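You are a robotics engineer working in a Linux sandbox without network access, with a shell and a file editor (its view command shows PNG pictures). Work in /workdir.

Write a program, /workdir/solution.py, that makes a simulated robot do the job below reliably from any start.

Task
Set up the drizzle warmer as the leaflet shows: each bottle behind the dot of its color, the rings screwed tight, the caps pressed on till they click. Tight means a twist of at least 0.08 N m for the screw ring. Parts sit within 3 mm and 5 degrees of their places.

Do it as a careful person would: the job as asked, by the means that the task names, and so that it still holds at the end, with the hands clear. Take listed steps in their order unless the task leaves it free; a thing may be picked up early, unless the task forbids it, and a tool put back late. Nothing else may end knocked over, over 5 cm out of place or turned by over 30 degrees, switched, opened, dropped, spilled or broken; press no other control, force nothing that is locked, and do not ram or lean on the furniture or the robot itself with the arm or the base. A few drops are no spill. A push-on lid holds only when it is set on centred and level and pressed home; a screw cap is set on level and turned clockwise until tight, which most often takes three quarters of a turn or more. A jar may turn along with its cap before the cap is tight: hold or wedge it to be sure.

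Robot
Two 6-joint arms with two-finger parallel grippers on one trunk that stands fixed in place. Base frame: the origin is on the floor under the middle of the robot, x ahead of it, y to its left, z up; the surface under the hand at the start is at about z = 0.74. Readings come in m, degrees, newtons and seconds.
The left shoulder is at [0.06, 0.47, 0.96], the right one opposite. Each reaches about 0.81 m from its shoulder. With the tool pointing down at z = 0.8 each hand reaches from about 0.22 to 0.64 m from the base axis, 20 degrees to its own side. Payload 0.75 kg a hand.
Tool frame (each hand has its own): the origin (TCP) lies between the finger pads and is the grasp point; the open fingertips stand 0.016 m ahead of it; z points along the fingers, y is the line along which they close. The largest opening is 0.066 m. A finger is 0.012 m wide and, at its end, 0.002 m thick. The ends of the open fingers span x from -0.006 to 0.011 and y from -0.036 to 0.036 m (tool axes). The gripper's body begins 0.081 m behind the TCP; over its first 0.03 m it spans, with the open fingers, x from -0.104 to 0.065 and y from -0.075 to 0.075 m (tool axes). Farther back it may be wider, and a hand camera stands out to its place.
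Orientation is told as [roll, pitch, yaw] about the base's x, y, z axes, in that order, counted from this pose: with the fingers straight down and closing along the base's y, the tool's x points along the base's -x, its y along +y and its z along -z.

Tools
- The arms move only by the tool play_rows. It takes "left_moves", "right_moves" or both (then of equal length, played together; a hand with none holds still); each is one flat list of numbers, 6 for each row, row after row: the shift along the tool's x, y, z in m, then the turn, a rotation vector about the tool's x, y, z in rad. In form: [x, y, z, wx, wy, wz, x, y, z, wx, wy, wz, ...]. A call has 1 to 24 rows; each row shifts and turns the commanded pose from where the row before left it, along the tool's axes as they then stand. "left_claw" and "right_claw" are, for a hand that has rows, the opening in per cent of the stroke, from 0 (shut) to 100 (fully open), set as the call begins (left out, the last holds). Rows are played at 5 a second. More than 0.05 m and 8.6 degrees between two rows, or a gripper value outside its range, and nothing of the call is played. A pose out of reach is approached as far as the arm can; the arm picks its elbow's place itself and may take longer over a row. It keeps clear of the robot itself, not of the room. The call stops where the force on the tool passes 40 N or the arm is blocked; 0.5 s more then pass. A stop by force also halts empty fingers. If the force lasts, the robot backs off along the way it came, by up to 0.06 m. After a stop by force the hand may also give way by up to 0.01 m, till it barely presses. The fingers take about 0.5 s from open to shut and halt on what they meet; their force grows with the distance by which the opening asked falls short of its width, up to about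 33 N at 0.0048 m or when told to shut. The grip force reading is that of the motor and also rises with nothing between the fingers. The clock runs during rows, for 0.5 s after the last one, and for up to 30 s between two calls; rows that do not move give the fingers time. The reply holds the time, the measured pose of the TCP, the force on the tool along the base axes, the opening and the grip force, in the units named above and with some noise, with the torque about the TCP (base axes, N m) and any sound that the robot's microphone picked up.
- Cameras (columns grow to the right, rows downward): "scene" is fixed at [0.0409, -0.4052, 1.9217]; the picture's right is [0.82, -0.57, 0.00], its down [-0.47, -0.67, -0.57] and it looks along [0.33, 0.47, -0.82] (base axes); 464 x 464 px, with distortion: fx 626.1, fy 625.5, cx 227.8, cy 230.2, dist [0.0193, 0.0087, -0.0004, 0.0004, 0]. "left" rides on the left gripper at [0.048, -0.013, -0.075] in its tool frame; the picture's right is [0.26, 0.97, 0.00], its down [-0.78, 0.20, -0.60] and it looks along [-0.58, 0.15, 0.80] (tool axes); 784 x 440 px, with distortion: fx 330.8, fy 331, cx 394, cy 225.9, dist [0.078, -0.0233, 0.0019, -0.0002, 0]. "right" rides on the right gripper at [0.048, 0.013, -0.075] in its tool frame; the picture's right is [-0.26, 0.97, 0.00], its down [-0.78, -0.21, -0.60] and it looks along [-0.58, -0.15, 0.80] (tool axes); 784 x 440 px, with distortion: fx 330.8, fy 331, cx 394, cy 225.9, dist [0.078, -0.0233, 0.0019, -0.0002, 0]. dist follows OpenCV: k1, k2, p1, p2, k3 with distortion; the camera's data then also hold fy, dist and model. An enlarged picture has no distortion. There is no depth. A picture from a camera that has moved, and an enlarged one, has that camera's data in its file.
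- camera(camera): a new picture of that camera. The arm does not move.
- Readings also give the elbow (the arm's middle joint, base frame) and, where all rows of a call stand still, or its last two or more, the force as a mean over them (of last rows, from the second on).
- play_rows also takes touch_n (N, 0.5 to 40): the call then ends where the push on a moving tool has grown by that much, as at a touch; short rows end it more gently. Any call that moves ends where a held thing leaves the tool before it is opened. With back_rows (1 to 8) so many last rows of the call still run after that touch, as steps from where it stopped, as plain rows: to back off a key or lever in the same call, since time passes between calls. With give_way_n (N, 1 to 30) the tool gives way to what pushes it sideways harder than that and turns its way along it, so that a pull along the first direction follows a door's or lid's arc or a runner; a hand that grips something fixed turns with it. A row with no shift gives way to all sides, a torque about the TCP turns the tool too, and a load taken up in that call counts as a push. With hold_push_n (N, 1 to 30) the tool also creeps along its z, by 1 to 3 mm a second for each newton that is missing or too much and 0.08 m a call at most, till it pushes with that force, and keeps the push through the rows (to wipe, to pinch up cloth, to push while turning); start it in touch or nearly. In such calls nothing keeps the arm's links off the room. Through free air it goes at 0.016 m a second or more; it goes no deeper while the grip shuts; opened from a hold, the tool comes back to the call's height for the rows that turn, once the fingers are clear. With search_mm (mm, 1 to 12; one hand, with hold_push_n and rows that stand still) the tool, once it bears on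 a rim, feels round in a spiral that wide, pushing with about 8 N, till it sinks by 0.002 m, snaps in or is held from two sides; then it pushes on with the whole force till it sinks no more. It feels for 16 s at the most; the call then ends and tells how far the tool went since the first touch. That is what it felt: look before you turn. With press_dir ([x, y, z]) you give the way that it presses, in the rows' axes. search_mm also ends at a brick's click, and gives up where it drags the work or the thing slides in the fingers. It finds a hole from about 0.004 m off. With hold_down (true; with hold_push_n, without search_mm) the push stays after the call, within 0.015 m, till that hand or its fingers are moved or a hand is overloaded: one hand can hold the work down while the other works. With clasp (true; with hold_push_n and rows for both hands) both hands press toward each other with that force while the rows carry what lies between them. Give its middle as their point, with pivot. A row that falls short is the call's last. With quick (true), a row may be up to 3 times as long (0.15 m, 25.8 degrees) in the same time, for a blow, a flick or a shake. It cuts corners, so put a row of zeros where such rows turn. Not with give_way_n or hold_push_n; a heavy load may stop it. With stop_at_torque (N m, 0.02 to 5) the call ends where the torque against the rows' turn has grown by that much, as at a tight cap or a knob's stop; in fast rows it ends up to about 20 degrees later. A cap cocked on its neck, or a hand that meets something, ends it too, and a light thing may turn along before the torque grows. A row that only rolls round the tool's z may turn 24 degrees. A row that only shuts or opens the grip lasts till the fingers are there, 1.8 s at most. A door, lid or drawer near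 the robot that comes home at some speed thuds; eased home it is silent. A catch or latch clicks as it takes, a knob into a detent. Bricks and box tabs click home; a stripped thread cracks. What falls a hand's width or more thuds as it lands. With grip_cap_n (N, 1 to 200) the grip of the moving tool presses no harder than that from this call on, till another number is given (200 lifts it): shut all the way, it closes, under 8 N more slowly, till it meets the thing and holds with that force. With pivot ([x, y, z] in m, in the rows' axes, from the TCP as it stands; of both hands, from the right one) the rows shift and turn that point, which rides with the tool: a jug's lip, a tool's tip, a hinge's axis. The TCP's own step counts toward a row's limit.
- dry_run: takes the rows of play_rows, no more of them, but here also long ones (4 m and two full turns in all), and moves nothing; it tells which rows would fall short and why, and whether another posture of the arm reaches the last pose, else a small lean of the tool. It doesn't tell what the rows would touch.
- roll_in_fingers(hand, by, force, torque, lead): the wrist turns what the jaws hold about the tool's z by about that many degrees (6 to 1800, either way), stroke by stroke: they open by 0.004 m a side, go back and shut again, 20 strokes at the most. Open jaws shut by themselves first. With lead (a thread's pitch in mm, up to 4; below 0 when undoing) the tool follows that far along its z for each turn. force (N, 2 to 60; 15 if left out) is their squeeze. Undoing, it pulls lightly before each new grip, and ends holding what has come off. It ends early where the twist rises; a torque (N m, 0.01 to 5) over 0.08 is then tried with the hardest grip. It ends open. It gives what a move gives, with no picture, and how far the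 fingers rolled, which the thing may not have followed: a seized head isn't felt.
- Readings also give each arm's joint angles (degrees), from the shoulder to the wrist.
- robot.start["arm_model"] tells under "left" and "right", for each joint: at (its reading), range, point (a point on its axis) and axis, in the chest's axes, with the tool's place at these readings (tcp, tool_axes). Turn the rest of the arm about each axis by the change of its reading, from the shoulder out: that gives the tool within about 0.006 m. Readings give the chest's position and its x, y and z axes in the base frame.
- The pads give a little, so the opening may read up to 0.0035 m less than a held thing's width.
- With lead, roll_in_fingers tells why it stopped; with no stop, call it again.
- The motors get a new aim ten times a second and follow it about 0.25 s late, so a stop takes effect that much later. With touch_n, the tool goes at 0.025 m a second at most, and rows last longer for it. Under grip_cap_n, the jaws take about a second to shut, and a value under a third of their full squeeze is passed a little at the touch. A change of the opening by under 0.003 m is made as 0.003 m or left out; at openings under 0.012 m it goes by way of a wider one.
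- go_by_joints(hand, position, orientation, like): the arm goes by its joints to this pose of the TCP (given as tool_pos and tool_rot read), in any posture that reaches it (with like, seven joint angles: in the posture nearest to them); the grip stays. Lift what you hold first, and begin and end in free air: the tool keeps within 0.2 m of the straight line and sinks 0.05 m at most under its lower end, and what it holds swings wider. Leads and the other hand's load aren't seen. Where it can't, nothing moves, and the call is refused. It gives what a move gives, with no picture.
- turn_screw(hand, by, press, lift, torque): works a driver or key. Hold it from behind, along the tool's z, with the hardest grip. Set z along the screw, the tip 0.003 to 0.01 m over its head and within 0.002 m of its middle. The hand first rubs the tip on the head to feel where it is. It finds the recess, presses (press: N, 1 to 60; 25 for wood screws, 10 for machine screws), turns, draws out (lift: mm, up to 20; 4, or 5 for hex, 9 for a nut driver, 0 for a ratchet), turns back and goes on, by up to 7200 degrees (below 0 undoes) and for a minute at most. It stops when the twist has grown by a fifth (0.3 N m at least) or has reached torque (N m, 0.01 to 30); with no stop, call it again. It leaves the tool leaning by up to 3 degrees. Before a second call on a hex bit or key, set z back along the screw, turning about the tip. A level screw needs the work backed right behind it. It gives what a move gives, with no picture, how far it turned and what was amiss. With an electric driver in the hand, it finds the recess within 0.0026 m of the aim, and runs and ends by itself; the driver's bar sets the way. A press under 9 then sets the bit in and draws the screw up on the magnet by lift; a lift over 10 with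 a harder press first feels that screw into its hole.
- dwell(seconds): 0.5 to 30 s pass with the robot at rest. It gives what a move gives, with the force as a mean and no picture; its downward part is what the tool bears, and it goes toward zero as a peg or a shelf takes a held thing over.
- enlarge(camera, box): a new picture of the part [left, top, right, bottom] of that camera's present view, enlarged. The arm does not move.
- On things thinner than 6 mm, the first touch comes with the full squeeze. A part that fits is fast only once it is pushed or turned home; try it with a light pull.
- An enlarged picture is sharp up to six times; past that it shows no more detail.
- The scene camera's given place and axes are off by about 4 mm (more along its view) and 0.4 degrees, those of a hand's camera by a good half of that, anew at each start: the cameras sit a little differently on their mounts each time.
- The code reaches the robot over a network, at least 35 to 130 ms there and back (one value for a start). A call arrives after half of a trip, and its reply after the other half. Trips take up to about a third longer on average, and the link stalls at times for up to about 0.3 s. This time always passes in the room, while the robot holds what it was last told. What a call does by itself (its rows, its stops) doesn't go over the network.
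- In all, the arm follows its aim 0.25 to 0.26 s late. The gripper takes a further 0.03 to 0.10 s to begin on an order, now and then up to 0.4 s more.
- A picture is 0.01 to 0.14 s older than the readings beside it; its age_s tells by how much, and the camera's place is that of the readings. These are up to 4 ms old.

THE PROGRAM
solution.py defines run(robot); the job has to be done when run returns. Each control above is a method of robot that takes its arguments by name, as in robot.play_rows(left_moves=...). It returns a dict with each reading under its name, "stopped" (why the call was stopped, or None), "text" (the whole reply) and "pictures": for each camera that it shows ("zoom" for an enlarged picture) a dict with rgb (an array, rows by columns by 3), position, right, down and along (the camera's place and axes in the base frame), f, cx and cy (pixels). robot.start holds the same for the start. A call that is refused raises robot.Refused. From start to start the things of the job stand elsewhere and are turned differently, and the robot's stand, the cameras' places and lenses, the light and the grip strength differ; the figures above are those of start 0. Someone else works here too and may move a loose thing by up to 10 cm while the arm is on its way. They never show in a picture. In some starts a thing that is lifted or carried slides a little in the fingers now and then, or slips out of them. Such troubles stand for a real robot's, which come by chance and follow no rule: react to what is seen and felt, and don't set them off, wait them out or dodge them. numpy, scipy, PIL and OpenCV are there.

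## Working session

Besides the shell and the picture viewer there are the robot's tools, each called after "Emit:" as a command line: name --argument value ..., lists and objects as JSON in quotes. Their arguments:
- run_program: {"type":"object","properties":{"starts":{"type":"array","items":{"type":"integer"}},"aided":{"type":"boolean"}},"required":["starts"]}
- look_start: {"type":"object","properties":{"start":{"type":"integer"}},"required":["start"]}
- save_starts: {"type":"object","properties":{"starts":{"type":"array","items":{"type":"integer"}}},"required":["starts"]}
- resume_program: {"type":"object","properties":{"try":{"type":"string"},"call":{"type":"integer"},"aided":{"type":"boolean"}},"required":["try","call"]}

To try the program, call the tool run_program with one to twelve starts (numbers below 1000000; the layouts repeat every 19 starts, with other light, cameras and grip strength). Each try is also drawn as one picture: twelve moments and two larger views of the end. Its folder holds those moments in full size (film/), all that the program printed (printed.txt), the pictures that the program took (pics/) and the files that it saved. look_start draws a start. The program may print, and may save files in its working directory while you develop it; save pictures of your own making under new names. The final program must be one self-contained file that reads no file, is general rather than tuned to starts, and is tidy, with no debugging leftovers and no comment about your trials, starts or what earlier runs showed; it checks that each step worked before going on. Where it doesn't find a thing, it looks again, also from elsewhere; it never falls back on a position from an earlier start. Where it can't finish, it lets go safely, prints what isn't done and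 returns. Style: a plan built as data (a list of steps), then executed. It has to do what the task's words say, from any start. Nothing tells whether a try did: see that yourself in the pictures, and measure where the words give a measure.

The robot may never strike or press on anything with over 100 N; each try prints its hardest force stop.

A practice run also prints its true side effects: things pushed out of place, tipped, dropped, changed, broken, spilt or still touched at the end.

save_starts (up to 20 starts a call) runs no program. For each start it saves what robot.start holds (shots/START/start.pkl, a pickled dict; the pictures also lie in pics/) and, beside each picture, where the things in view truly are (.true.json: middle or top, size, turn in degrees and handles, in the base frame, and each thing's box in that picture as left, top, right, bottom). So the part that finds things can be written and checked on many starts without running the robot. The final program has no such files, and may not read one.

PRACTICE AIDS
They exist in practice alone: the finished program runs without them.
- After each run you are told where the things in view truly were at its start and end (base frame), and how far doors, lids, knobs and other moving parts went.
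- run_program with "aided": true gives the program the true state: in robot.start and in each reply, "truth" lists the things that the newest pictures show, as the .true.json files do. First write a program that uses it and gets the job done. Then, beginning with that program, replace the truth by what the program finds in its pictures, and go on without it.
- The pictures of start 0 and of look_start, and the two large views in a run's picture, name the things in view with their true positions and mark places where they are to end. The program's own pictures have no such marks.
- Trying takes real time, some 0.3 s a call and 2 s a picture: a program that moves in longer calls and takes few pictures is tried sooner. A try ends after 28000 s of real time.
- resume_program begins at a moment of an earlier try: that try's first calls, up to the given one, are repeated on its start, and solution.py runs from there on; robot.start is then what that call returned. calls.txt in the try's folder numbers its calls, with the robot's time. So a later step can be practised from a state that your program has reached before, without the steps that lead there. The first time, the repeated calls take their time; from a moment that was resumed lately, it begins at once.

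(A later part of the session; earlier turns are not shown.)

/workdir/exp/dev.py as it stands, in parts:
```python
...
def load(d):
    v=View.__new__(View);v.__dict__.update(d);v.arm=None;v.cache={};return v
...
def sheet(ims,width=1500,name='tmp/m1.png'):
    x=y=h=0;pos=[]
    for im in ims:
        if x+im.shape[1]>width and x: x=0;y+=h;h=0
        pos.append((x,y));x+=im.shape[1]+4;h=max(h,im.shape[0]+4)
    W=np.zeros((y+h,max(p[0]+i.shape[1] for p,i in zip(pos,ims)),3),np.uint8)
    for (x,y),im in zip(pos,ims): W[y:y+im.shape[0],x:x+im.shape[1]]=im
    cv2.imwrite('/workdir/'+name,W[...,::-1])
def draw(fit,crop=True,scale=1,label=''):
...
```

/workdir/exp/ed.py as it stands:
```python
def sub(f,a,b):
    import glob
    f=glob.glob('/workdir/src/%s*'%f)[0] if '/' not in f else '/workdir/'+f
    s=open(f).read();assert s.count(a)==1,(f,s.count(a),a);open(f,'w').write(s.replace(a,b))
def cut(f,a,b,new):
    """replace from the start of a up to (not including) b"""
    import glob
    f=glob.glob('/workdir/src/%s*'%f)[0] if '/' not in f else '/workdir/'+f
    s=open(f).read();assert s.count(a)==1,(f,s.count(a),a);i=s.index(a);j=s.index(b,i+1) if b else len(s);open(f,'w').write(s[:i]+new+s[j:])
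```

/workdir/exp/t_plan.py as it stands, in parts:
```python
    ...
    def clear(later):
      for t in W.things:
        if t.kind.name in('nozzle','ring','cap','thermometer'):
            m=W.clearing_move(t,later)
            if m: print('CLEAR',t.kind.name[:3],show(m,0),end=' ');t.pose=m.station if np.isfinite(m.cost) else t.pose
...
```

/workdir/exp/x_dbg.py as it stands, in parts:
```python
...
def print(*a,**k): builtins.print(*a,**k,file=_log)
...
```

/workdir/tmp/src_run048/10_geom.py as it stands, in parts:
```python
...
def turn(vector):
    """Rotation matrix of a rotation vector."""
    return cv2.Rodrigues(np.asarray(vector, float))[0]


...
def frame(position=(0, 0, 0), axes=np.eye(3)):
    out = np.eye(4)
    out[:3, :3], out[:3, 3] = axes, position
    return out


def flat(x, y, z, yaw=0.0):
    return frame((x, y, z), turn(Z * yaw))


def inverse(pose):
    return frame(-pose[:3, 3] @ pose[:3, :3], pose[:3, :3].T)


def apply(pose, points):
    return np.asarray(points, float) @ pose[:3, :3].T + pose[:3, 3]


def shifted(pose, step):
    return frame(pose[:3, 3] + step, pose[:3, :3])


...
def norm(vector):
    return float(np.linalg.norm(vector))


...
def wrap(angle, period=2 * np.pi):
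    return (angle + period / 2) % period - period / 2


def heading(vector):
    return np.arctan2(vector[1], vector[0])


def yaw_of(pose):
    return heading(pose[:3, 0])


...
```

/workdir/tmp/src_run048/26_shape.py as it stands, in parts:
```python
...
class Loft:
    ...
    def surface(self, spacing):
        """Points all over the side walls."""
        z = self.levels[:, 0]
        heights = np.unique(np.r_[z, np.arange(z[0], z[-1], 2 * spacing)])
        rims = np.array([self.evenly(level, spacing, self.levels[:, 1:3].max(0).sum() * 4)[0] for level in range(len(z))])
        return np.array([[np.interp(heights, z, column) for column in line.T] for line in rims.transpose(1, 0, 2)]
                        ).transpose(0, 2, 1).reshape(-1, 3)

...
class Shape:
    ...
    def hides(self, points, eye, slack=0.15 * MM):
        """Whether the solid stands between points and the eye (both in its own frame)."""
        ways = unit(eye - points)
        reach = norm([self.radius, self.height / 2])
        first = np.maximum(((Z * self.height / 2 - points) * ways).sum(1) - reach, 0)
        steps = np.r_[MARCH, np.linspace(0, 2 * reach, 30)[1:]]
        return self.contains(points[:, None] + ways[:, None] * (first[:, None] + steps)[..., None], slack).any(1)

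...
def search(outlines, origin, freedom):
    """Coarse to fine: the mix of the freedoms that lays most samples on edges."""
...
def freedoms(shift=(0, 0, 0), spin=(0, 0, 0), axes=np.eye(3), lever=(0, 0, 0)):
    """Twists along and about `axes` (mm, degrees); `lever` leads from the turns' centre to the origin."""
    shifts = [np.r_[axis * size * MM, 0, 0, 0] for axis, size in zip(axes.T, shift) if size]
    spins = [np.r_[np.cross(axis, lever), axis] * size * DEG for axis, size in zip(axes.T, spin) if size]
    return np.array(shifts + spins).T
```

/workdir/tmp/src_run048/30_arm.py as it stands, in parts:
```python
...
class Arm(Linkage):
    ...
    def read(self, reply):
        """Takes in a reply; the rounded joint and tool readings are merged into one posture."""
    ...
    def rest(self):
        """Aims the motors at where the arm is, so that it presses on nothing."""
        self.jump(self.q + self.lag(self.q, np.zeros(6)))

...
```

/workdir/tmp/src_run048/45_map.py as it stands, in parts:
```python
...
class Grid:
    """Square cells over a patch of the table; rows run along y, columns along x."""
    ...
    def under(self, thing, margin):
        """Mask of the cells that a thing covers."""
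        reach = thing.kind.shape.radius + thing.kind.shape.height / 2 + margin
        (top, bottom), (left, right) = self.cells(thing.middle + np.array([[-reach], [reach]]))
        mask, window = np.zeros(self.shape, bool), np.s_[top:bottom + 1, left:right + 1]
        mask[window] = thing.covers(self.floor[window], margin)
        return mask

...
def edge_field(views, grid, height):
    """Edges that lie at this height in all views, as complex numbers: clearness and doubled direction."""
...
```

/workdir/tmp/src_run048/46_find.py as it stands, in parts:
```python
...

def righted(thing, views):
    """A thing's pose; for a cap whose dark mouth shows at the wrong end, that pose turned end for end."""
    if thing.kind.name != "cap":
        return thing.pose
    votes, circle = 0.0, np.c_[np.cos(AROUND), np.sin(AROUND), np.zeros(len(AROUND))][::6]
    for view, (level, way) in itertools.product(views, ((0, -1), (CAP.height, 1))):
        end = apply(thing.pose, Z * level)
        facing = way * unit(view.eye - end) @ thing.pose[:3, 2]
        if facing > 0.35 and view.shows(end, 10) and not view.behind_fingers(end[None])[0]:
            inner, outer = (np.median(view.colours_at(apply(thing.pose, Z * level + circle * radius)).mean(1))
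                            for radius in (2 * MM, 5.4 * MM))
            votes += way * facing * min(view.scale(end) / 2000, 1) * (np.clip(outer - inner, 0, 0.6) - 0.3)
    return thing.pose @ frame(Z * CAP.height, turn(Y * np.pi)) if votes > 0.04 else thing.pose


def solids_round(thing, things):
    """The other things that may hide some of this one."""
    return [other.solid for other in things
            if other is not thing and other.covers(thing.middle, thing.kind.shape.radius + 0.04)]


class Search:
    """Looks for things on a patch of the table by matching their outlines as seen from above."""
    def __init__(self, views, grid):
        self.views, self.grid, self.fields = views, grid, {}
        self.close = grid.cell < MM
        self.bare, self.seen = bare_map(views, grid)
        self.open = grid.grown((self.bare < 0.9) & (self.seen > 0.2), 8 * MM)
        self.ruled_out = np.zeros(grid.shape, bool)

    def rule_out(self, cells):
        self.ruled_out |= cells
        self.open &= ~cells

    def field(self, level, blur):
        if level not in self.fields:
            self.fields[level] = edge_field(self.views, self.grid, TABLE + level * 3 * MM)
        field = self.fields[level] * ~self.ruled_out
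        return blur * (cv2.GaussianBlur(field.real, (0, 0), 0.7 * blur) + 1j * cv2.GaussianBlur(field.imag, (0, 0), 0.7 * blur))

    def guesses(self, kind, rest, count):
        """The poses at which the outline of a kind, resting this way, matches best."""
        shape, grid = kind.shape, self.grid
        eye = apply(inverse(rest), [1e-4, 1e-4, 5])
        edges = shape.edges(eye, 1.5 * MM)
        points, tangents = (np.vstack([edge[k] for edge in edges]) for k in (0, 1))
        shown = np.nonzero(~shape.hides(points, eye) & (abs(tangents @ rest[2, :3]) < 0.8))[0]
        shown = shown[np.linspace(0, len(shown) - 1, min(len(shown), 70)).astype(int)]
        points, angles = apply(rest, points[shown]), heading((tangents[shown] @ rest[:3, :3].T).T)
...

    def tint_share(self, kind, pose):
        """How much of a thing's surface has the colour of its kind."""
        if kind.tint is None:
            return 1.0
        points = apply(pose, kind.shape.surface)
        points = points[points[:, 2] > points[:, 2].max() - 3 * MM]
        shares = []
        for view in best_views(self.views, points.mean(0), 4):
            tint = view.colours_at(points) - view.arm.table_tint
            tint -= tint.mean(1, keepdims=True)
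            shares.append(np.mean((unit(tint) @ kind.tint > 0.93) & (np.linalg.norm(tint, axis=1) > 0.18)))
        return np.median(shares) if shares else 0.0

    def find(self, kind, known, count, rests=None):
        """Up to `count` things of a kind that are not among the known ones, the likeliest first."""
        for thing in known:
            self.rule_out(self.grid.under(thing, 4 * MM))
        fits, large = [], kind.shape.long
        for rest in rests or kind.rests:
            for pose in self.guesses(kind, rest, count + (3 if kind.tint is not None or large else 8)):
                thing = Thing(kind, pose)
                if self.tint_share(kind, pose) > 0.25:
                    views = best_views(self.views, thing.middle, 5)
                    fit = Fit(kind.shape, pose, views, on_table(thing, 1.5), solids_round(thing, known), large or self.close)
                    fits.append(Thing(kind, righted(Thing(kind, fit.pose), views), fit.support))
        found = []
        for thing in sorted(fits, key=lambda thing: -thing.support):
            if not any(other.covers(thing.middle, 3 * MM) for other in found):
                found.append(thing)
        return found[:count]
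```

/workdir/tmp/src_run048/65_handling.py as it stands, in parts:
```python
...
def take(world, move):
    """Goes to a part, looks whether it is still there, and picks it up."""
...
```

```bash
cd /workdir && cat src/50_terrain.py src/55_route.py src/45_map.py
```

```text
# ---------------------------------------------------------------------------------------------
# Keeping clear of things
# ---------------------------------------------------------------------------------------------

AREA = Grid((0.16, -0.36), (0.8, 0.8), 1.25 * MM)
REACHES = np.array([0, 1, 2, 3, 5, 8, 12, 18, 26])
FAR = REACHES[-1] * AREA.cell


def lattice(*axes):
    return np.array(list(itertools.product(*axes))) * MM


FINGER_POINTS = np.vstack([
    lattice(np.linspace(np.interp(z, (-71, -48, 16.4), (-31, -24, -0.9)), np.interp(z, (-50, -37, 16.4), (28, 20, 9.4)), 4),
            (np.interp(z, (-48, 16.4), (6, 0)), np.interp(z, (-48, 16.4), (29, 2))), [z])
    for z in (16.4, 13, 9, 4, -2, -9, -17, -26, -36, -47, -58, -70)])
PALM_POINTS = np.vstack([
    lattice((-31, -11, 9, 28), np.linspace(-80, 80, 9), (-72, -100)),
    *[lattice([x], (-24, -14, -4), [z]) for x, z in ((40, -80), (56, -70), (65, -83), (53, -93))],
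    lattice(np.linspace(-120, -45, 5), (-35, -12, 12, 35), (-95, -145)),
    lattice((-35, 0, 35), (-35, 35), np.linspace(-120, -225, 5)),
    lattice((-40, 40), [0], np.linspace(-120, -225, 5))])
PALM_PAD, FOREARM_PAD, SWEEP_GAP = 1 * MM, 40 * MM, 16 * MM
STRAY = 0.11
TRUNK_FRONT, TRUNK_HEIGHT = 0.186, 98


def arm_points(arm, poses, opening, load=np.zeros((0, 3))):
    """Points on load, fingers, palm and forearm for every tool pose, and how thickly each is padded."""
    finger = FINGER_POINTS + Y * opening / 2
    hand = np.vstack([load, finger, finger * [1, -1, 1], PALM_POINTS * [1, arm.mirror, 1]])
    wrists, shares = arm.wrist(poses)[:, None], np.linspace(0, 1, 12)[:, None]
    forearm = wrists + shares * (arm.elbow(arm.joints(poses))[:, None] - wrists)
    pads = np.repeat([0, PALM_PAD, FOREARM_PAD], [len(load) + 2 * len(finger), len(PALM_POINTS), len(shares)])
    return np.hstack([hand @ poses[:, :3, :3].transpose(0, 2, 1) + poses[:, None, :3, 3], forearm]), pads


class Terrain:
    """A map of how high things stand (in mm), from the robot's trunk to the wall on its left.

    A lost thing may lie anywhere near where it was last, and on top of anything there.
    """

    def __init__(self, clutter, things, wall):
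        heights, self.wall = clutter.copy(), wall
        heights[AREA.floor[..., 0] < TRUNK_FRONT] = TRUNK_HEIGHT
        for thing in (thing for thing in things if not thing.lost):
            points = thing.points
            tops = np.ceil((points[:, 2] - TABLE) / MM)
            corners = np.rint((points[:, :2] - AREA.low) / AREA.cell * 8).astype(np.int32)
            own = np.zeros_like(heights)
            for top in np.arange(tops.max(), 0, -3)[::-1]:
                cv2.fillConvexPoly(own, cv2.convexHull(corners[tops > top - 3]), int(top), shift=3)
            heights = np.maximum(heights, own)
        for thing in (thing for thing in things if thing.lost):
            shape = thing.kind.shape
            heights[thing.covers(AREA.floor, STRAY)] += int(max(shape.height, min(2 * shape.radius, 0.07)) / MM)
        layers = []
        for step in range(1, REACHES[-1] + 1):
            heights = cv2.dilate(heights, cv2.getStructuringElement(cv2.MORPH_CROSS if step % 3 else cv2.MORPH_RECT, (3, 3)))
            if step in REACHES:
                layers.append(heights)
        self.layers = np.stack(layers, -1)

    def gaps(self, points, wall_slack=0.0):
        """Distance from points to the nearest thing; beyond FAR only the height above things counts."""
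        rows, columns = AREA.cells(points)
        gaps, tallest = self.wall + wall_slack - points[..., 1], self.layers[rows, columns, -1]
        near = (tallest > 0) & (points[..., 2] < TABLE + tallest * MM + 2 * FAR)
        tops = self.layers[rows[near], columns[near]]
        above = np.maximum(points[near][:, 2:] - TABLE - tops * MM, 0)
        gaps[near] = np.minimum(gaps[near], np.where(tops > 0, np.hypot(REACHES[:-1] * AREA.cell, above), 1).min(1))
        return gaps

    def room(self, arm, poses, opening):
        """For every tool pose, the arm's least clearance; that of the palm counts only half."""
        points, pads = arm_points(arm, poses, opening)
        points[..., 2] -= np.maximum(pads - PALM_PAD, 0)
        floor = points[..., 2] - TABLE
        floor = np.where(pads > 0, floor, np.where(floor > 0.8 * MM, 1, 0))
        return ((np.minimum(self.gaps(points), floor) - np.minimum(pads, PALM_PAD)) * np.where(pads > 0, 0.55, 1)).min(1)

    def passable(self, arm, poses):
        """Whether the arm, as it is loaded, can sweep through these poses."""
        points, pads = arm_points(arm, poses, arm.opening, *([arm.load.points] if arm.load else []))
        points[..., 2] -= np.maximum(pads - PALM_PAD, 0)
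        gaps = np.minimum(self.gaps(points, SWEEP_GAP), points[..., 2] - TABLE)
        return (gaps - np.minimum(pads, PALM_PAD)).min() > SWEEP_GAP


# ---------------------------------------------------------------------------------------------
# Choosing grasps, and where to set a part down in between when no single grasp will do
# ---------------------------------------------------------------------------------------------

STEEPEST = 53 * DEG
HOP_COST = 4.0


def way_out(kind, pose):
    """The direction in which the open fingers slide off a part."""
    return pose[:3, 2] if kind.shape.long else Z


def strain(arm, poses):
    """How awkward every tool pose is for the arm; infinite if it is out of reach."""
    q = arm.joints(poses) - arm.errors[:6]
    margins = np.minimum(q - JOINT_LOW, JOINT_HIGH - q)
    cost = (np.maximum(1 - margins / (25 * DEG), 0) ** 2).sum(1) * 2 + 0.15 * (q[:, [3, 5]] ** 2).sum(1)
    return np.where(margins.min(1) > 0, cost, np.inf)


def pose_costs(arm, poses, opening, terrain, rise):
    """What it costs to come from the offset `rise` onto every tool pose; near a failed one, more."""
    tilt = np.arccos(np.clip(-poses[:, 2, 2], -1, 1))
    before = poses + frame(rise) - np.eye(4)
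    cost = np.maximum(strain(arm, poses), strain(arm, before)) + (tilt / (35 * DEG)) ** 2
    for failed in arm.shunned:
        cost += 8 * np.exp(-((poses - failed) ** 2 * [3, 3, 3, 1000]).sum((1, 2)))
    fine = np.isfinite(cost)
    if fine.any():
        room = np.min([terrain.room(arm, some[fine], opening) for some in [poses] + [before] * (norm(rise[:2]) > 5 * MM)], 0)
        cost[fine] += np.where(room > 0, (np.maximum(9 * MM - room, 0) / (3.5 * MM)) ** 2, np.inf)
    return cost


class Choices:
    """For a part at one pose: the best hold of every family for every arm, and what it costs."""

    def __init__(self, arms, kind, pose, terrain, rise):
        self.pose = pose
        tools = pose @ kind.tools
        level = (-tools[:, 2, 2] > np.cos(STEEPEST)) & (kind.shape.long | (abs(tools[:, 2, 1]) < np.sin(5 * DEG)))
        costs = np.full((len(arms), len(tools)), np.inf)
        for cost, arm in zip(costs, arms):
            for opening in set(kind.openings[level]):
                some = level & (kind.openings == opening)
                cost[some] = pose_costs(arm, tools[some], opening, terrain, way_out(kind, pose) * rise)
        by_family = costs[:, kind.families]
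        self.cost = by_family.min(2)
        self.hold = kind.families[np.arange(len(kind.families)), by_family.argmin(2)]


class Move:
    """One pick and put: `hold` takes the part; held as `final` is, it is to come to `target`.

    `station` is the pose in which it then comes to rest, or None if the target is its seat.
    """

    def __init__(self, thing, arm, hold, final, target, cost, station=None):
        self.thing, self.arm, self.hold, self.final = thing, arm, hold, final
        self.target, self.cost, self.station = target, cost, station


def route(arms, thing, start, finish, stations=(), may_arrive=True):
    """The first move on the cheapest way from `start` to `finish` (Choices), by way of any stations.

    At a station a part may be let go leaning by one pitch step; it then rocks onto its foot.
    A part that does not lie flat on the table is always set down there first.
    """
    kind = thing.kind
    holding, makeshift, pitch = np.array([(hold.cost, hold.grip.makeshift, hold.pitch - kind.pitch)
                                          for hold in (kind.holds[k] for k in kind.families[:, 0])]).T
    arrive = finish.cost + np.where(makeshift, np.inf, (pitch / (22 * DEG)) ** 2 + (np.minimum(abs(pitch), 53 * DEG) / (38 * DEG)) ** 6)
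    ways = np.full((*arrive.shape, 1), np.inf)
    if stations:
        picks = np.array([station.cost for station in stations])
        puts = picks[..., kind.neighbours[kind.shut]] + [0, 1.5, 1.5]
        for _ in range(3):
            ahead = (picks + holding + np.minimum(arrive, ways.min(2))).min((1, 2))
            ways = (puts + ahead[:, None, None, None] + HOP_COST).transpose(1, 2, 0, 3).reshape(*arrive.shape, -1)
    totals = start.cost + holding + np.array([arrive + (0 if may_arrive and thing.at_rest else np.inf), ways.min(2)])
    stops, a, family = np.unravel_index(totals.argmin(), totals.shape)
    hold = kind.holds[start.hold[a, family]]
    if not stops:
        return Move(thing, arms[a], hold, kind.holds[finish.hold[a, family]], finish.pose, totals.min())
    index, step = divmod(ways[a, family].argmin(), 3)
    station, family = stations[index], kind.shut[family]
    put = kind.holds[station.hold[a, kind.neighbours[family, step]]]
    final = next(h for h in (kind.holds[k] for k in kind.families[family]) if h.facing == put.facing)
    return Move(thing, arms[a], hold, final, station.pose @ put.tool @ inverse(final.tool), totals.min(), station.pose)
# ---------------------------------------------------------------------------------------------
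# Maps of the table, pieced together from many views
# ---------------------------------------------------------------------------------------------

TINT_AXES = unit(np.array([[-1, 2, -1], [1, 0, -1.0]]))


class Grid:
    """Square cells over a patch of the table; rows run along y, columns along x."""

    def __init__(self, low, high, cell):
        self.low, self.cell = np.array(low[:2], float), cell
        self.size = np.ceil((np.array(high[:2]) - self.low) / (8 * cell)).astype(int) * 8
        self.shape = tuple(self.size[::-1])
        self.floor = self.points(TABLE)

    def points(self, height, stride=1):
        x, y = (low + (np.arange(0, n, stride) + (stride - 1) / 2) * self.cell for low, n in zip(self.low, self.size))
        return np.stack(np.broadcast_arrays(x, y[:, None], height), -1)

    def cells(self, points):
        """Row and column of points, clipped to the grid."""
        index = np.clip(np.rint((points[..., :2] - self.low) / self.cell).astype(int), 0, self.size - 1)
        return index[..., 1], index[..., 0]

    def under(self, thing, margin):
        """Mask of the cells that a thing covers."""
        reach = thing.kind.shape.radius + thing.kind.shape.height / 2 + margin
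        (top, bottom), (left, right) = self.cells(thing.middle + np.array([[-reach], [reach]]))
        mask, window = np.zeros(self.shape, bool), np.s_[top:bottom + 1, left:right + 1]
        mask[window] = thing.covers(self.floor[window], margin)
        return mask

    def grown(self, mask, margin):
        """A mask grown by a margin, or shrunk by a negative one."""
        if margin < 0:
            return ~self.grown(~mask, -margin)
        return cv2.distanceTransform((~mask).astype(np.uint8), cv2.DIST_L2, 5) * self.cell <= margin

    def warp(self, view, image, height):
        """An image of the view laid on a level plane, and how well the view sees each cell."""
        coarse = self.points(height, 4)
        away = view.eye - coarse
        span = np.linalg.norm(away, axis=-1)
        weight = np.clip(3 * away[..., 2] / span - 1.5, 0, 1) * np.minimum(view.focal[0] / span / 1000, 2) ** 2
        spots, weight = (cv2.resize(a.astype(np.float32), tuple(self.size))
                         for a in (view.project(coarse), weight * view.shows(coarse, 6)))
        clear = cv2.remap((~view.fingers).astype(np.uint8), spots, None, cv2.INTER_NEAREST)
        return cv2.remap(image, spots, None, cv2.INTER_LINEAR), weight * cv2.erode(clear, np.ones((5, 5)))


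def edge_field(views, grid, height):
    """Edges that lie at this height in all views, as complex numbers: clearness and doubled direction."""
    field, total = np.zeros(grid.shape, np.complex64), np.full(grid.shape, 0.3, np.float32)
    add = np.ones((1, 3), np.float32)
    for view in views:
        image, weight = grid.warp(view, view.colours, height)
        dx, dy = (cv2.Sobel(image, cv2.CV_32F, i, 1 - i, scale=0.125 * MM / grid.cell) for i in (1, 0))
        xx, xy, yy = (cv2.transform(product, add) for product in (dx * dx, dx * dy, dy * dy))
        power = xx + yy
        sharp = weight * power / (cv2.dilate(power, np.ones((5, 5))) + 1e-9) / (power + (1.5 * view.faint) ** 2)
        field += (xx - yy) * sharp + 2j * (xy * sharp)
        total += weight
    return field / total


def tints(view):
    """Every pixel's colour without its brightness."""
    colours = view.colours
    return colours - colours.mean(2, keepdims=True)


def table_tint(views):
    """The commonest tint on the table's plane in these views."""
    grid = Grid((0.3, -0.25), (0.6, 0.6), 4 * MM)
    seen = np.vstack([image[weight > 0.1] for image, weight in (grid.warp(v, tints(v), TABLE) for v in views)])[::7]
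    trials = seen[::len(seen) // 60]
    tint = max(trials, key=lambda t: (np.linalg.norm(seen - t, axis=1) < 0.04).sum())
    return np.median(seen[np.linalg.norm(seen - tint, axis=1) < 0.06], axis=0)


def bare_pixels(view):
    """1 where a picture shows smooth, table-coloured surface."""
    if "bare" not in view.cache:
        blur = max(1.0, view.focal[0] / 400)
        smooth = cv2.GaussianBlur(view.colours, (0, 0), blur)
        odd = np.linalg.norm((smooth - view.arm.table_tint) @ TINT_AXES.T / [0.055, 0.09], axis=2)
        rough = abs(smooth - cv2.GaussianBlur(smooth, (0, 0), 2 * blur)).max(2)
        bare = (odd < 1) & (cv2.blur(rough, (5, 5)) < 0.025)
        view.cache["bare"] = bare.astype(np.float32)
    return view.cache["bare"]


def bare_map(views, grid, things=()):
    """How bare each cell of the table looks where the things do not hide it, and how well it is seen."""
    total, weights = 0, np.float32(1e-6)
    for view in views:
        layers = np.dstack([bare_pixels(view), np.ones(view.rgb.shape[:2], np.float32)])
        for thing in things:
            points = apply(thing.pose, thing.kind.shape.surface[::3])
            if view.shows(points).any():
                corners = cv2.convexHull(np.clip(view.project(points), -2000, 3000).astype(np.int32))
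                cv2.fillConvexPoly(layers, corners, (0, 0))
                cv2.polylines(layers, [corners], True, (0, 0), 4 + int(3 * MM * view.scale(thing.middle)))
        image, weight = grid.warp(view, layers, TABLE)
        total, weights = total + image[..., 0] * weight, weights + image[..., 1] * weight
    return total / weights, weights
```

```bash
cd /workdir
cat exp/ed.py src/00_head.py src/10_geom.py; sed -n 1,75p src/20_kin.py; cat exp/refit.py
```

```text
def sub(f,a,b):
    import glob
    f=glob.glob('/workdir/src/%s*'%f)[0] if '/' not in f else '/workdir/'+f
    s=open(f).read();assert s.count(a)==1,(f,s.count(a),a);open(f,'w').write(s.replace(a,b))
def cut(f,a,b,new):
    """replace from the start of a up to (not including) b"""
    import glob
    f=glob.glob('/workdir/src/%s*'%f)[0] if '/' not in f else '/workdir/'+f
    s=open(f).read();assert s.count(a)==1,(f,s.count(a),a);i=s.index(a);j=s.index(b,i+1) if b else len(s);open(f,'w').write(s[:i]+new+s[j:])
"""Sets up the drizzle warmer as its leaflet shows.

The arms first calibrate themselves from their own pictures. The plan (see PLAN) is then
worked off step by step; every step looks, acts and checks its result.
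Lengths are in metres and angles in radians unless a name or a docstring says otherwise.
"""
import collections
import contextlib
import functools
import itertools

import cv2
import numpy as np
from scipy import ndimage, sparse
from scipy.spatial import ConvexHull
from scipy.spatial.transform import Rotation

MM = 0.001
DEG = np.pi / 180
X, Y, Z = np.eye(3)
TABLE = 0.74


class Setback(Exception):
    """An attempt did not work out; the step may be tried again."""


# ---------------------------------------------------------------------------------------------
# Frames
# ---------------------------------------------------------------------------------------------

def turn(vector):
    """Rotation matrix of a rotation vector."""
    return cv2.Rodrigues(np.asarray(vector, float))[0]


def rotvec(matrix):
    return Rotation.from_matrix(matrix).as_rotvec()


def frame(position=(0, 0, 0), axes=np.eye(3)):
    out = np.eye(4)
    out[:3, :3], out[:3, 3] = axes, position
    return out


def flat(x, y, z, yaw=0.0):
    return frame((x, y, z), turn(Z * yaw))


def inverse(pose):
    return frame(-pose[:3, 3] @ pose[:3, :3], pose[:3, :3].T)


def apply(pose, points):
    return np.asarray(points, float) @ pose[:3, :3].T + pose[:3, 3]


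def shifted(pose, step):
    return frame(pose[:3, 3] + step, pose[:3, :3])


def nudged(pose, twist):
    """The pose shifted by twist[:3] and turned about its own origin by twist[3:]."""
    return frame(pose[:3, 3] + twist[:3], turn(twist[3:]) @ pose[:3, :3])


def difference(pose, other):
    """The twist that nudges `other` onto `pose`."""
    return np.r_[pose[:3, 3] - other[:3, 3], rotvec(pose[:3, :3] @ other[:3, :3].T)]


def swung(pose, point, vector):
    """The pose turned by a rotation vector about a point."""
    spin = turn(vector)
    return frame(point + spin @ (pose[:3, 3] - point), spin @ pose[:3, :3])


def norm(vector):
    return float(np.linalg.norm(vector))


def unit(vectors):
    return vectors / np.maximum(np.linalg.norm(vectors, axis=-1, keepdims=True), 1e-12)


def wrap(angle, period=2 * np.pi):
    return (angle + period / 2) % period - period / 2


def heading(vector):
    return np.arctan2(vector[1], vector[0])


def yaw_of(pose):
    return heading(pose[:3, 0])


def lean_of(pose):
    """Angle between the pose's z axis and the vertical."""
    return np.arccos(np.clip(pose[2, 2], -1, 1))


DOWN = np.diag([-1.0, 1.0, -1.0])


def hand_pose(position, yaw, tilt=0.0):
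    """Tool pose that faces `yaw` and points `tilt` forward of straight down."""
    return frame(position, turn(Z * yaw) @ turn(-Y * tilt) @ DOWN)


# ---------------------------------------------------------------------------------------------
# Arm kinematics
# ---------------------------------------------------------------------------------------------

UPPER_ARM = np.array([0.05955, 0.0, 0.3])
FOREARM = 0.3
HAND = 0.1997
FULL_SPAN = 0.6
JOINT_LOW = np.array([-170, -95, 28, -165, 8, -170]) * DEG
JOINT_HIGH = np.array([170, 69, 170, 165, 122, 170]) * DEG
LUMPED_MASSES = (1.0, 0.8, 0.9)


class Linkage:
    """Joints: azimuth, shoulder, elbow, forearm roll, wrist pitch, tool spin."""

    def __init__(self, shoulder):
        self.shoulder = np.asarray(shoulder, float)

    def chain(self, q):
        """Tool pose, and the axis and a point of every joint."""
        base = turn(Z * q[0])
        elbow = self.shoulder + base @ turn(Y * q[1]) @ UPPER_ARM
        forearm = base @ turn(Y * (q[1] + q[2]))
        wrist = elbow + forearm[:, 2] * FOREARM
        rolled = forearm @ turn(Z * q[3])
        tool = rolled @ turn(Y * q[4]) @ turn(Z * q[5])
        axes = np.array([Z, base[:, 1], base[:, 1], forearm[:, 2], rolled[:, 1], tool[:, 2]])
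        points = np.array([self.shoulder, self.shoulder, elbow, wrist, wrist, wrist])
        return frame(wrist + tool[:, 2] * HAND, tool), axes, points

    def pose(self, q):
        return self.chain(q)[0]

    def jacobian(self, q):
        tool, axes, points = self.chain(q)
        return np.vstack([np.cross(axes, tool[:3, 3] - points).T, axes.T])

    def gravity(self, q):
        """Rough torque of the arm's own weight on every joint."""
        tool, axes, points = self.chain(q)
        places = (points[2], points[3], points[3] + tool[:3, 2] * HAND / 2)
        torque = np.zeros(6)
        for mass, place, joints in zip(LUMPED_MASSES, places, (2, 3, 6)):
            torque[:joints] -= 9.8 * mass * np.cross(axes, place - points)[:joints, 2]
        return torque

    def wrist(self, pose):
        return pose[..., :3, 3] - HAND * pose[..., :3, 2]

    def elbow(self, q):
        return self.shoulder + Rotation.from_euler("ZY", q[..., :2]).apply(UPPER_ARM)

    def joints(self, pose):
        """Elbow-up postures for tool poses; the arm is stretched toward one out of reach."""
        x, y, z = (self.wrist(pose) - self.shoulder).T
        upper, bend = norm(UPPER_ARM), np.arctan2(UPPER_ARM[0], UPPER_ARM[2])
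        span = np.clip(np.sqrt(x * x + y * y + z * z), 0.02, upper + FOREARM - 1e-6)
        azimuth = np.arctan2(y, x)
        shoulder = (np.arctan2(np.hypot(x, y), z) - bend
                    - np.arccos((upper ** 2 + span ** 2 - FOREARM ** 2) / (2 * upper * span)))
        elbow = np.arccos((span ** 2 - upper ** 2 - FOREARM ** 2) / (2 * upper * FOREARM)) + bend
        forearm = Rotation.from_euler("ZY", np.stack([azimuth, shoulder + elbow], -1))
        wrist = forearm.inv().as_matrix() @ pose[..., :3, :3]
        return np.stack([azimuth, shoulder, elbow, np.arctan2(wrist[..., 1, 2], wrist[..., 0, 2]),
                         np.arccos(np.clip(wrist[..., 2, 2], -1, 1)),
                         np.arctan2(wrist[..., 2, 1], -wrist[..., 2, 0])], -1)

    def within_reach(self, pose):
        """The pose, drawn in toward the shoulder if it is too far out."""
        reach = self.wrist(pose) - self.shoulder
        excess = norm(reach[:2]) - np.sqrt(max(FULL_SPAN ** 2 - reach[2] ** 2, 0))
        return shifted(pose, -unit(reach * [1, 1, 0]) * max(excess, 0))


exec(open('/workdir/exp/dev.py').read())
def case(run,n):
    d=pickle.load(open(glob.glob('/workdir/runs/%s*/f%03d.pkl'%(run,n))[0],'rb'));d['views']=[load(v) for v in d['views']];d['others']=[(globals()[k],p) for k,p in d['others']];return d
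def refit(d,shape=None,**k): return Fit(shape or globals()[d['name'].upper()],k.get('pose',d['pose']),d['views'],k.get('freedom',d['freedom']),d['others'],k.get('coarse',True))
```

```bash
cd /workdir && cat exp/dev.py && python - <<'E'
exec(open('exp/ed.py').read())
# --- stray search
cut('46','    def guesses(self, kind, rest, count):','    def tint_share','''    def guesses(self, kind, rest, count, facing=None):
        """Where the outline of a kind, resting this way and turned about so, matches best: (score, pose)."""
        shape, grid = kind.shape, self.grid
        eye = apply(inverse(rest), [1e-4, 1e-4, 5])
        edges = shape.edges(eye, 4 * MM if shape.long else 1.5 * MM)
        points, tangents = (np.vstack([edge[k] for edge in edges]) for k in (0, 1))
        shown = np.nonzero(~shape.hides(points, eye) & (abs(tangents @ rest[2, :3]) < 0.8))[0]
        shown = shown[np.linspace(0, len(shown) - 1, min(len(shown), 70 if facing is None else 36)).astype(int)]
        points, angles = apply(rest, points[shown]), heading((tangents[shown] @ rest[:3, :3].T).T)
        levels, level = np.unique(np.rint(points[:, 2] / (3 * MM)).astype(int), return_inverse=True)
        stride = 3 if shape.long else 2 if shape.height > 0.05 else 1
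        period = kind.period if abs(rest[2, 2]) > 0.9 or shape.long else 2 * np.pi
        reach = np.linalg.norm(points[:, :2], axis=1).max()
        pad = int((shape.radius + shape.height) / grid.cell) + 2
        rows, columns = np.nonzero(self.open[::stride, ::stride])
        width = grid.shape[1] + 2 * pad
        centres = (rows * stride + pad) * width + columns * stride + pad
        yaws = np.linspace(0, period, int(period * reach / (1.5 * (stride + 0.5) * grid.cell)) + 1, endpoint=False)
        if facing is not None:
            yaws = yaws[abs(wrap(yaws - facing, period)) < 30 * DEG]
        scores = np.zeros((len(yaws), len(centres)), np.float32)
        for score, yaw in zip(scores, yaws):
            steps = np.rint(points @ turn(Z * yaw).T / grid.cell).astype(int)
            for k, (dx, dy, _), angle in zip(levels[level], steps, angles + yaw):
                score -= (self.field(k, stride, pad).take(centres + dy * width + dx) * np.complex64(np.exp(-2j * angle))).real
        best, found = scores.max(0, initial=0) / len(points), []
        while len(found) < count and best.max(initial=0) > 0.02:
            k = best.argmax()
            place = grid.floor[rows[k] * stride, columns[k] * stride]
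            found.append((best[k], flat(*place, yaws[scores[:, k].argmax()]) @ rest))
            best[np.hypot(rows - rows[k], columns - columns[k]) * stride * grid.cell < 0.7 * shape.half.min()] = 0
        return found

''')
E

```

```text
import sys,pickle,glob
exec(''.join(open(f).read() for f in sorted(glob.glob('/workdir/src/[0-9]*.py'))))
np.set_printoptions(precision=2,suppress=True,linewidth=200,floatmode='fixed',sign=' ')
def load(d):
    v=View.__new__(View);v.__dict__.update(d);v.arm=None;v.cache={};return v
def rect(v,o,u,w,ur,wr,s,grid=10):
    a=np.arange(ur[0],ur[1],1/s);b=np.arange(wr[1],wr[0],-1/s)
    P=np.array(o)+a[None,:,None]*MM*np.array(u)+b[:,None,None]*MM*np.array(w)
    uv=v.project(P).astype(np.float32);im=cv2.remap(v.rgb,uv[...,0],uv[...,1],cv2.INTER_CUBIC)
    g=im.copy()
    for x in range(int(np.ceil(ur[0]/grid))*grid,ur[1],grid):
        i=int(round((x-ur[0])*s));g[:,i]=(0,255,255)
    for y in range(int(np.ceil(wr[0]/grid))*grid+grid,wr[1],grid):
        i=int(round((wr[1]-y)*s));g[i]=(0,255,255)
    im=cv2.addWeighted(im,.7,g,.3,0)
    for x in range(int(np.ceil(ur[0]/grid))*grid,ur[1],grid*(2 if grid*s<35 else 1)): cv2.putText(im,str(x),(int((x-ur[0])*s)+1,12),0,.36,(255,255,0),1)
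    for y in range(int(np.ceil(wr[0]/grid))*grid,wr[1],grid): cv2.putText(im,str(y),(1,int((wr[1]-y)*s)-2),0,.36,(255,255,0),1)
    return im
def sheet(ims,width=1500,name='tmp/m1.png'):
    x=y=h=0;pos=[]
    for im in ims:
        if x+im.shape[1]>width and x: x=0;y+=h;h=0
        pos.append((x,y));x+=im.shape[1]+4;h=max(h,im.shape[0]+4)
    W=np.zeros((y+h,max(p[0]+i.shape[1] for p,i in zip(pos,ims)),3),np.uint8)
    for (x,y),im in zip(pos,ims): W[y:y+im.shape[0],x:x+im.shape[1]]=im
    cv2.imwrite('/workdir/'+name,W[...,::-1])
def draw(fit,crop=True,scale=1,label=''):
    out=[]
    for o in fit.outlines:
        im=cv2.resize(o.view.rgb,None,fx=scale,fy=scale,interpolation=cv2.INTER_CUBIC) if scale!=1 else o.view.rgb.copy()
        gap,clear=o.nearest_edges(3);near=np.hypot(.7,.1*MM*o.view.scale(fit.pose[:3,3]))
        for s,g,c in zip((o.spots+.5)*scale-.5,gap,clear):
            cv2.circle(im,tuple((s*8).round().astype(int).tolist()),9,(0,255,0) if abs(g)<1.5*near and c>.4 else (255,0,0),-1,cv2.LINE_AA,3)
        if crop:
            a=np.maximum(o.spots.min(0)*scale-20,0).astype(int);b=(o.spots.max(0)*scale+20).astype(int);im=im[a[1]:b[1],a[0]:b[0]].copy()
        cv2.putText(im,'%s %.2f'%(label,fit.support),(2,12),0,.45,(255,255,0),1);out.append(im)
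    return out
```

```bash
cd /workdir && python - <<'E'
exec(open('exp/ed.py').read())
sub('46','''        self.views, self.grid, self.fields = views, grid, {}
''','''        self.views, self.grid, self.fields, self.blurred = views, grid, {}, {}
''')
cut('46','    def rule_out(self, cells):','    def guesses','''    def rule_out(self, cells):
        self.ruled_out |= cells
        self.open &= ~cells
        self.blurred.clear()

    def field(self, level, blur, pad):
        if level not in self.fields:
            self.fields[level] = edge_field(self.views, self.grid, TABLE + level * 3 * MM)
        if (level, blur, pad) not in self.blurred:
            field = self.fields[level] * ~self.ruled_out
            real, imaginary = (cv2.GaussianBlur(part, (0, 0), 0.7 * blur) for part in (field.real, field.imag))
            self.blurred[level, blur, pad] = np.pad(blur * (real + 1j * imaginary), pad).astype(np.complex64)
        return self.blurred[level, blur, pad]

''')
sub('46','pad = int((shape.radius + shape.height) / grid.cell) + 2','pad = int(np.hypot(shape.radius, shape.height) / grid.cell) + 2')
sub('46','for pose in self.guesses(kind, rest, count + (3','for _, pose in self.guesses(kind, rest, count + (3')
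sub('46','''        return found[:count]
''','''        return found[:count]

    def find_stray(self, thing, known):
        """The likeliest pose of a part that has fallen onto the warmer or leans on something."""
        kind, shape = thing.kind, thing.kind.shape
        for other in known:
            if not other.kind.shape.long:
                self.rule_out(self.grid.under(other, 4 * MM))
        facing = yaw_of(thing.pose) if shape.long else None
        guesses = [guess for rest in stray_rests(kind) for guess in self.guesses(kind, rest, 1, facing)]
        poses, corners = [], shape.surface[::len(shape.surface) // 20]
        for _, pose in sorted(guesses, key=lambda guess: -guess[0]):
            if len(poses) < 14 and all(abs(apply(pose - other, corners)).max() > shape.radius / 12 for other in poses):
                poses.append(pose)
        found = []
        for stray in (Thing(kind, pose) for pose in poses if self.tint_share(kind, pose) > 0.25):
            fit = Fit(shape, stray.pose, self.views, anyhow(stray, 2), solids_round(stray, known))
            found.append(Thing(kind, righted(Thing(kind, fit.pose), self.views), fit.support))
        return sorted(found, key=lambda thing: -thing.support)[:1]
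''')
sub('46','''def righted(thing, views):''','''def anyhow(thing, shift):
    """Freedoms of a thing that may lie in any way, `shift` mm from where it is thought to be."""
    shape, axes = thing.kind.shape, thing.pose[:3, :3]
    levers = np.hypot([shape.half[1], shape.half[0], shape.half[0]], shape.height / 4)
    spins = shift * MM / DEG / levers * [1, 1, bool(thing.kind.period)]
    return freedoms([shift] * 3, spins, axes, -axes[:, 2] * shape.height * (1 if shape.long else 0.5))


def stray_rests(kind):
    """The ways in which a dropped part may lie: a small one on a ledge of the warmer, a long one at any slant."""
    if not kind.shape.long:
        return [shifted(rest, Z * level) for rest in kind.rests for level in (WARMER_TOP, COVER_SEAT + COVER.height)]
    rests, middle = [], Z * kind.shape.height / 2
    for roll, pitch in itertools.product(np.arange(-90, 91, 22.5) * DEG, np.arange(-20, 21, 5) * DEG):
        slant = frame(axes=turn(Y * pitch) @ turn(X * roll)) @ frame(-middle)
        heights = apply(slant, kind.shape.surface)[:, 2]
        rests += [shifted(slant, Z * (level - heights.min())) for level in np.arange(0, 0.066, 8 * MM)
                  if level + np.ptp(heights) < 0.125]
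    return rests


def righted(thing, views):''')
E
cat > exp/t_stray.py <<'E'
exec(open('/workdir/exp/dev.py').read())
import time,types
def stray_case(folder,pkl,state,name='liner'):
    d=pickle.load(open('/workdir/runs/%s/%s'%(folder,pkl),'rb'));S=pickle.load(open('/workdir/runs/%s/%s'%(folder,state),'rb'))
    views=[]
    for v in d['views']:
        w=load(v);w.arm=types.SimpleNamespace(table_tint=v['tint']);views.append(w)
    things=[]
    for t in S['things']:
        x=Thing(KINDS[t['kind']],t['pose']);x.__dict__.update(dict(t,kind=KINDS[t['kind']]));things.append(x)
    thing=[t for t in things if t.kind.name==name][0]
    return views,thing,[t for t in things if t is not thing],d['truth']
if __name__=='__main__':
    views,thing,known,truth=stray_case(*sys.argv[1:4])
    print([t for t in truth if thing.kind.name in t['name']],len(stray_rests(thing.kind)))
    _F=Fit;fits=[]
    class Fit(_F):
        def __init__(s,*a,**k):
            _F.__init__(s,*a,**k);fits.append(s);print('%.2f'%s.support,apply(s.pose,Z*a[0].height/2)/MM,Rotation.from_matrix(s.pose[:3,:3]).as_euler('ZYX',degrees=True),'from',Rotation.from_matrix(a[1][:3,:3]).as_euler('ZYX',degrees=True))
    t=time.time();p=thing.middle;r=0.09
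    Search(views,Grid(p-r-.05,p+r+.05,AREA.cell)).find_stray(thing,known);print(time.time()-t)
    sheet(draw(max(fits,key=lambda f:f.support),False),1600)
E
python exp/t_stray.py 048_start2 inspect_117.pkl state_105.pkl
```

```text
[{'name': 'warmer liner', 'centre': [0.632, 0.166, 0.796], 'size': [0.23, 0.05, 0.046], 'yaw': -103.0, 'tilt': 9, 'foot_top_z': [0.756, 0.836]}] 307
0.13 [ 599.65  128.38  799.61] [109.14 -19.09  94.10] from [108.00 -20.00  90.00]
0.33 [ 650.12  147.40  803.01] [108.43 -19.74 -91.87] from [108.00 -20.00 -90.00]
0.35 [ 643.89  143.93  783.53] [84.77 -1.39 51.37] from [ 86.79   0.00  45.00]
0.30 [ 648.03  169.52  803.86] [ 91.46  -4.10 -88.97] from [ 90.00  -5.00 -90.00]
0.00 [ 601.29  165.70  805.86] [89.25 -5.59 95.59] from [90.00 -5.00 90.00]
0.22 [ 592.72  180.32  823.98] [86.27 -0.97 84.02] from [ 86.67   0.00  90.00]
0.00 [ 604.32  161.66  804.80] [ 86.67   0.00  90.00] from [ 86.67   0.00  90.00]
0.26 [ 632.76  169.35  818.06] [ 86.69   0.02 -89.43] from [ 86.67   0.00 -90.00]
0.44 [ 640.47  147.32  785.97] [ 79.79   4.82  55.43] from [ 80.36   5.00  45.00]
0.19 [ 654.80  157.61  797.74] [ 90.63  -4.38 -91.25] from [ 90.00  -5.00 -90.00]
0.26 [ 600.40  180.46  816.78] [90.28 -5.44 84.51] from [90.00 -5.00 90.00]
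0.41 [ 649.60  154.31  804.91] [ 87.38   1.12 -89.77] from [ 86.67   0.00 -90.00]
0.35 [ 635.81  147.51  789.48] [84.94 -1.66 43.20] from [ 86.79   0.00  45.00]
0.21 [ 687.25  139.59  771.61] [ 83.51   0.13 -89.60] from [ 83.33   0.00 -90.00]
5.921883583068848
```

```bash
cd /workdir && cat > exp/t_s2.py <<'E'
import sys
A=sys.argv[1:];__name__='x';exec(open('/workdir/exp/t_stray.py').read())
views,thing,known,truth=stray_case(*A[:3]);kind=thing.kind
p=thing.middle;r=.14;S=Search(views,Grid(p-r,p+r,AREA.cell))
G=[g for rest in stray_rests(kind) for g in S.guesses(kind,rest,1,yaw_of(thing.pose))]
G.sort(key=lambda g:-g[0]);n=0
for k,(s,pose) in enumerate(G):
    e=Rotation.from_matrix(pose[:3,:3]).as_euler('ZYX',degrees=True)
    if abs(e[2])<40 and n<10: print(k,'%.3f'%s,apply(pose,Z*.023)/MM,e);n+=1
print(G[0][0])
ims=[]
for z in (51,60,69,78,87,96):
    f=abs(S.fields[z//3]);ims.append(np.repeat((np.clip(f*400,0,255)).astype(np.uint8)[::-1,:,None],3,2));cv2.putText(ims[-1],str(z),(2,14),0,.5,(255,255,0))
ims=[cv2.resize(i,None,fx=1.3,fy=1.3) for i in ims]
sheet(ims+[cv2.resize(v.rgb,None,fx=.55,fy=.55) for v in views],1800)
E
python exp/t_s2.py 048_start2 inspect_117.pkl state_105.pkl
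```

```text
152 0.867 [ 630.58  161.70  782.58] [ 77.14  10.00   0.00]
155 0.859 [ 641.83  165.43  772.92] [80.36  5.00 -0.00]
156 0.857 [ 634.33  169.18  780.92] [80.36  5.00 -0.00]
158 0.854 [ 623.07  150.39  788.92] [90.00 -5.00  0.00]
159 0.853 [ 653.07  135.41  763.00] [ 85.09   0.00   0.00]
170 0.835 [ 630.57  146.64  780.92] [90.00 -5.00  0.00]
171 0.832 [ 623.08  169.20  790.58] [ 77.14  10.00   0.00]
173 0.832 [ 611.83  180.45  798.58] [73.93 10.00 -0.00]
174 0.831 [ 641.82  146.66  771.00] [ 85.09   0.00   0.00]
176 0.827 [ 626.82  157.91  787.00] [ 85.09   0.00   0.00]
1.1392797
```

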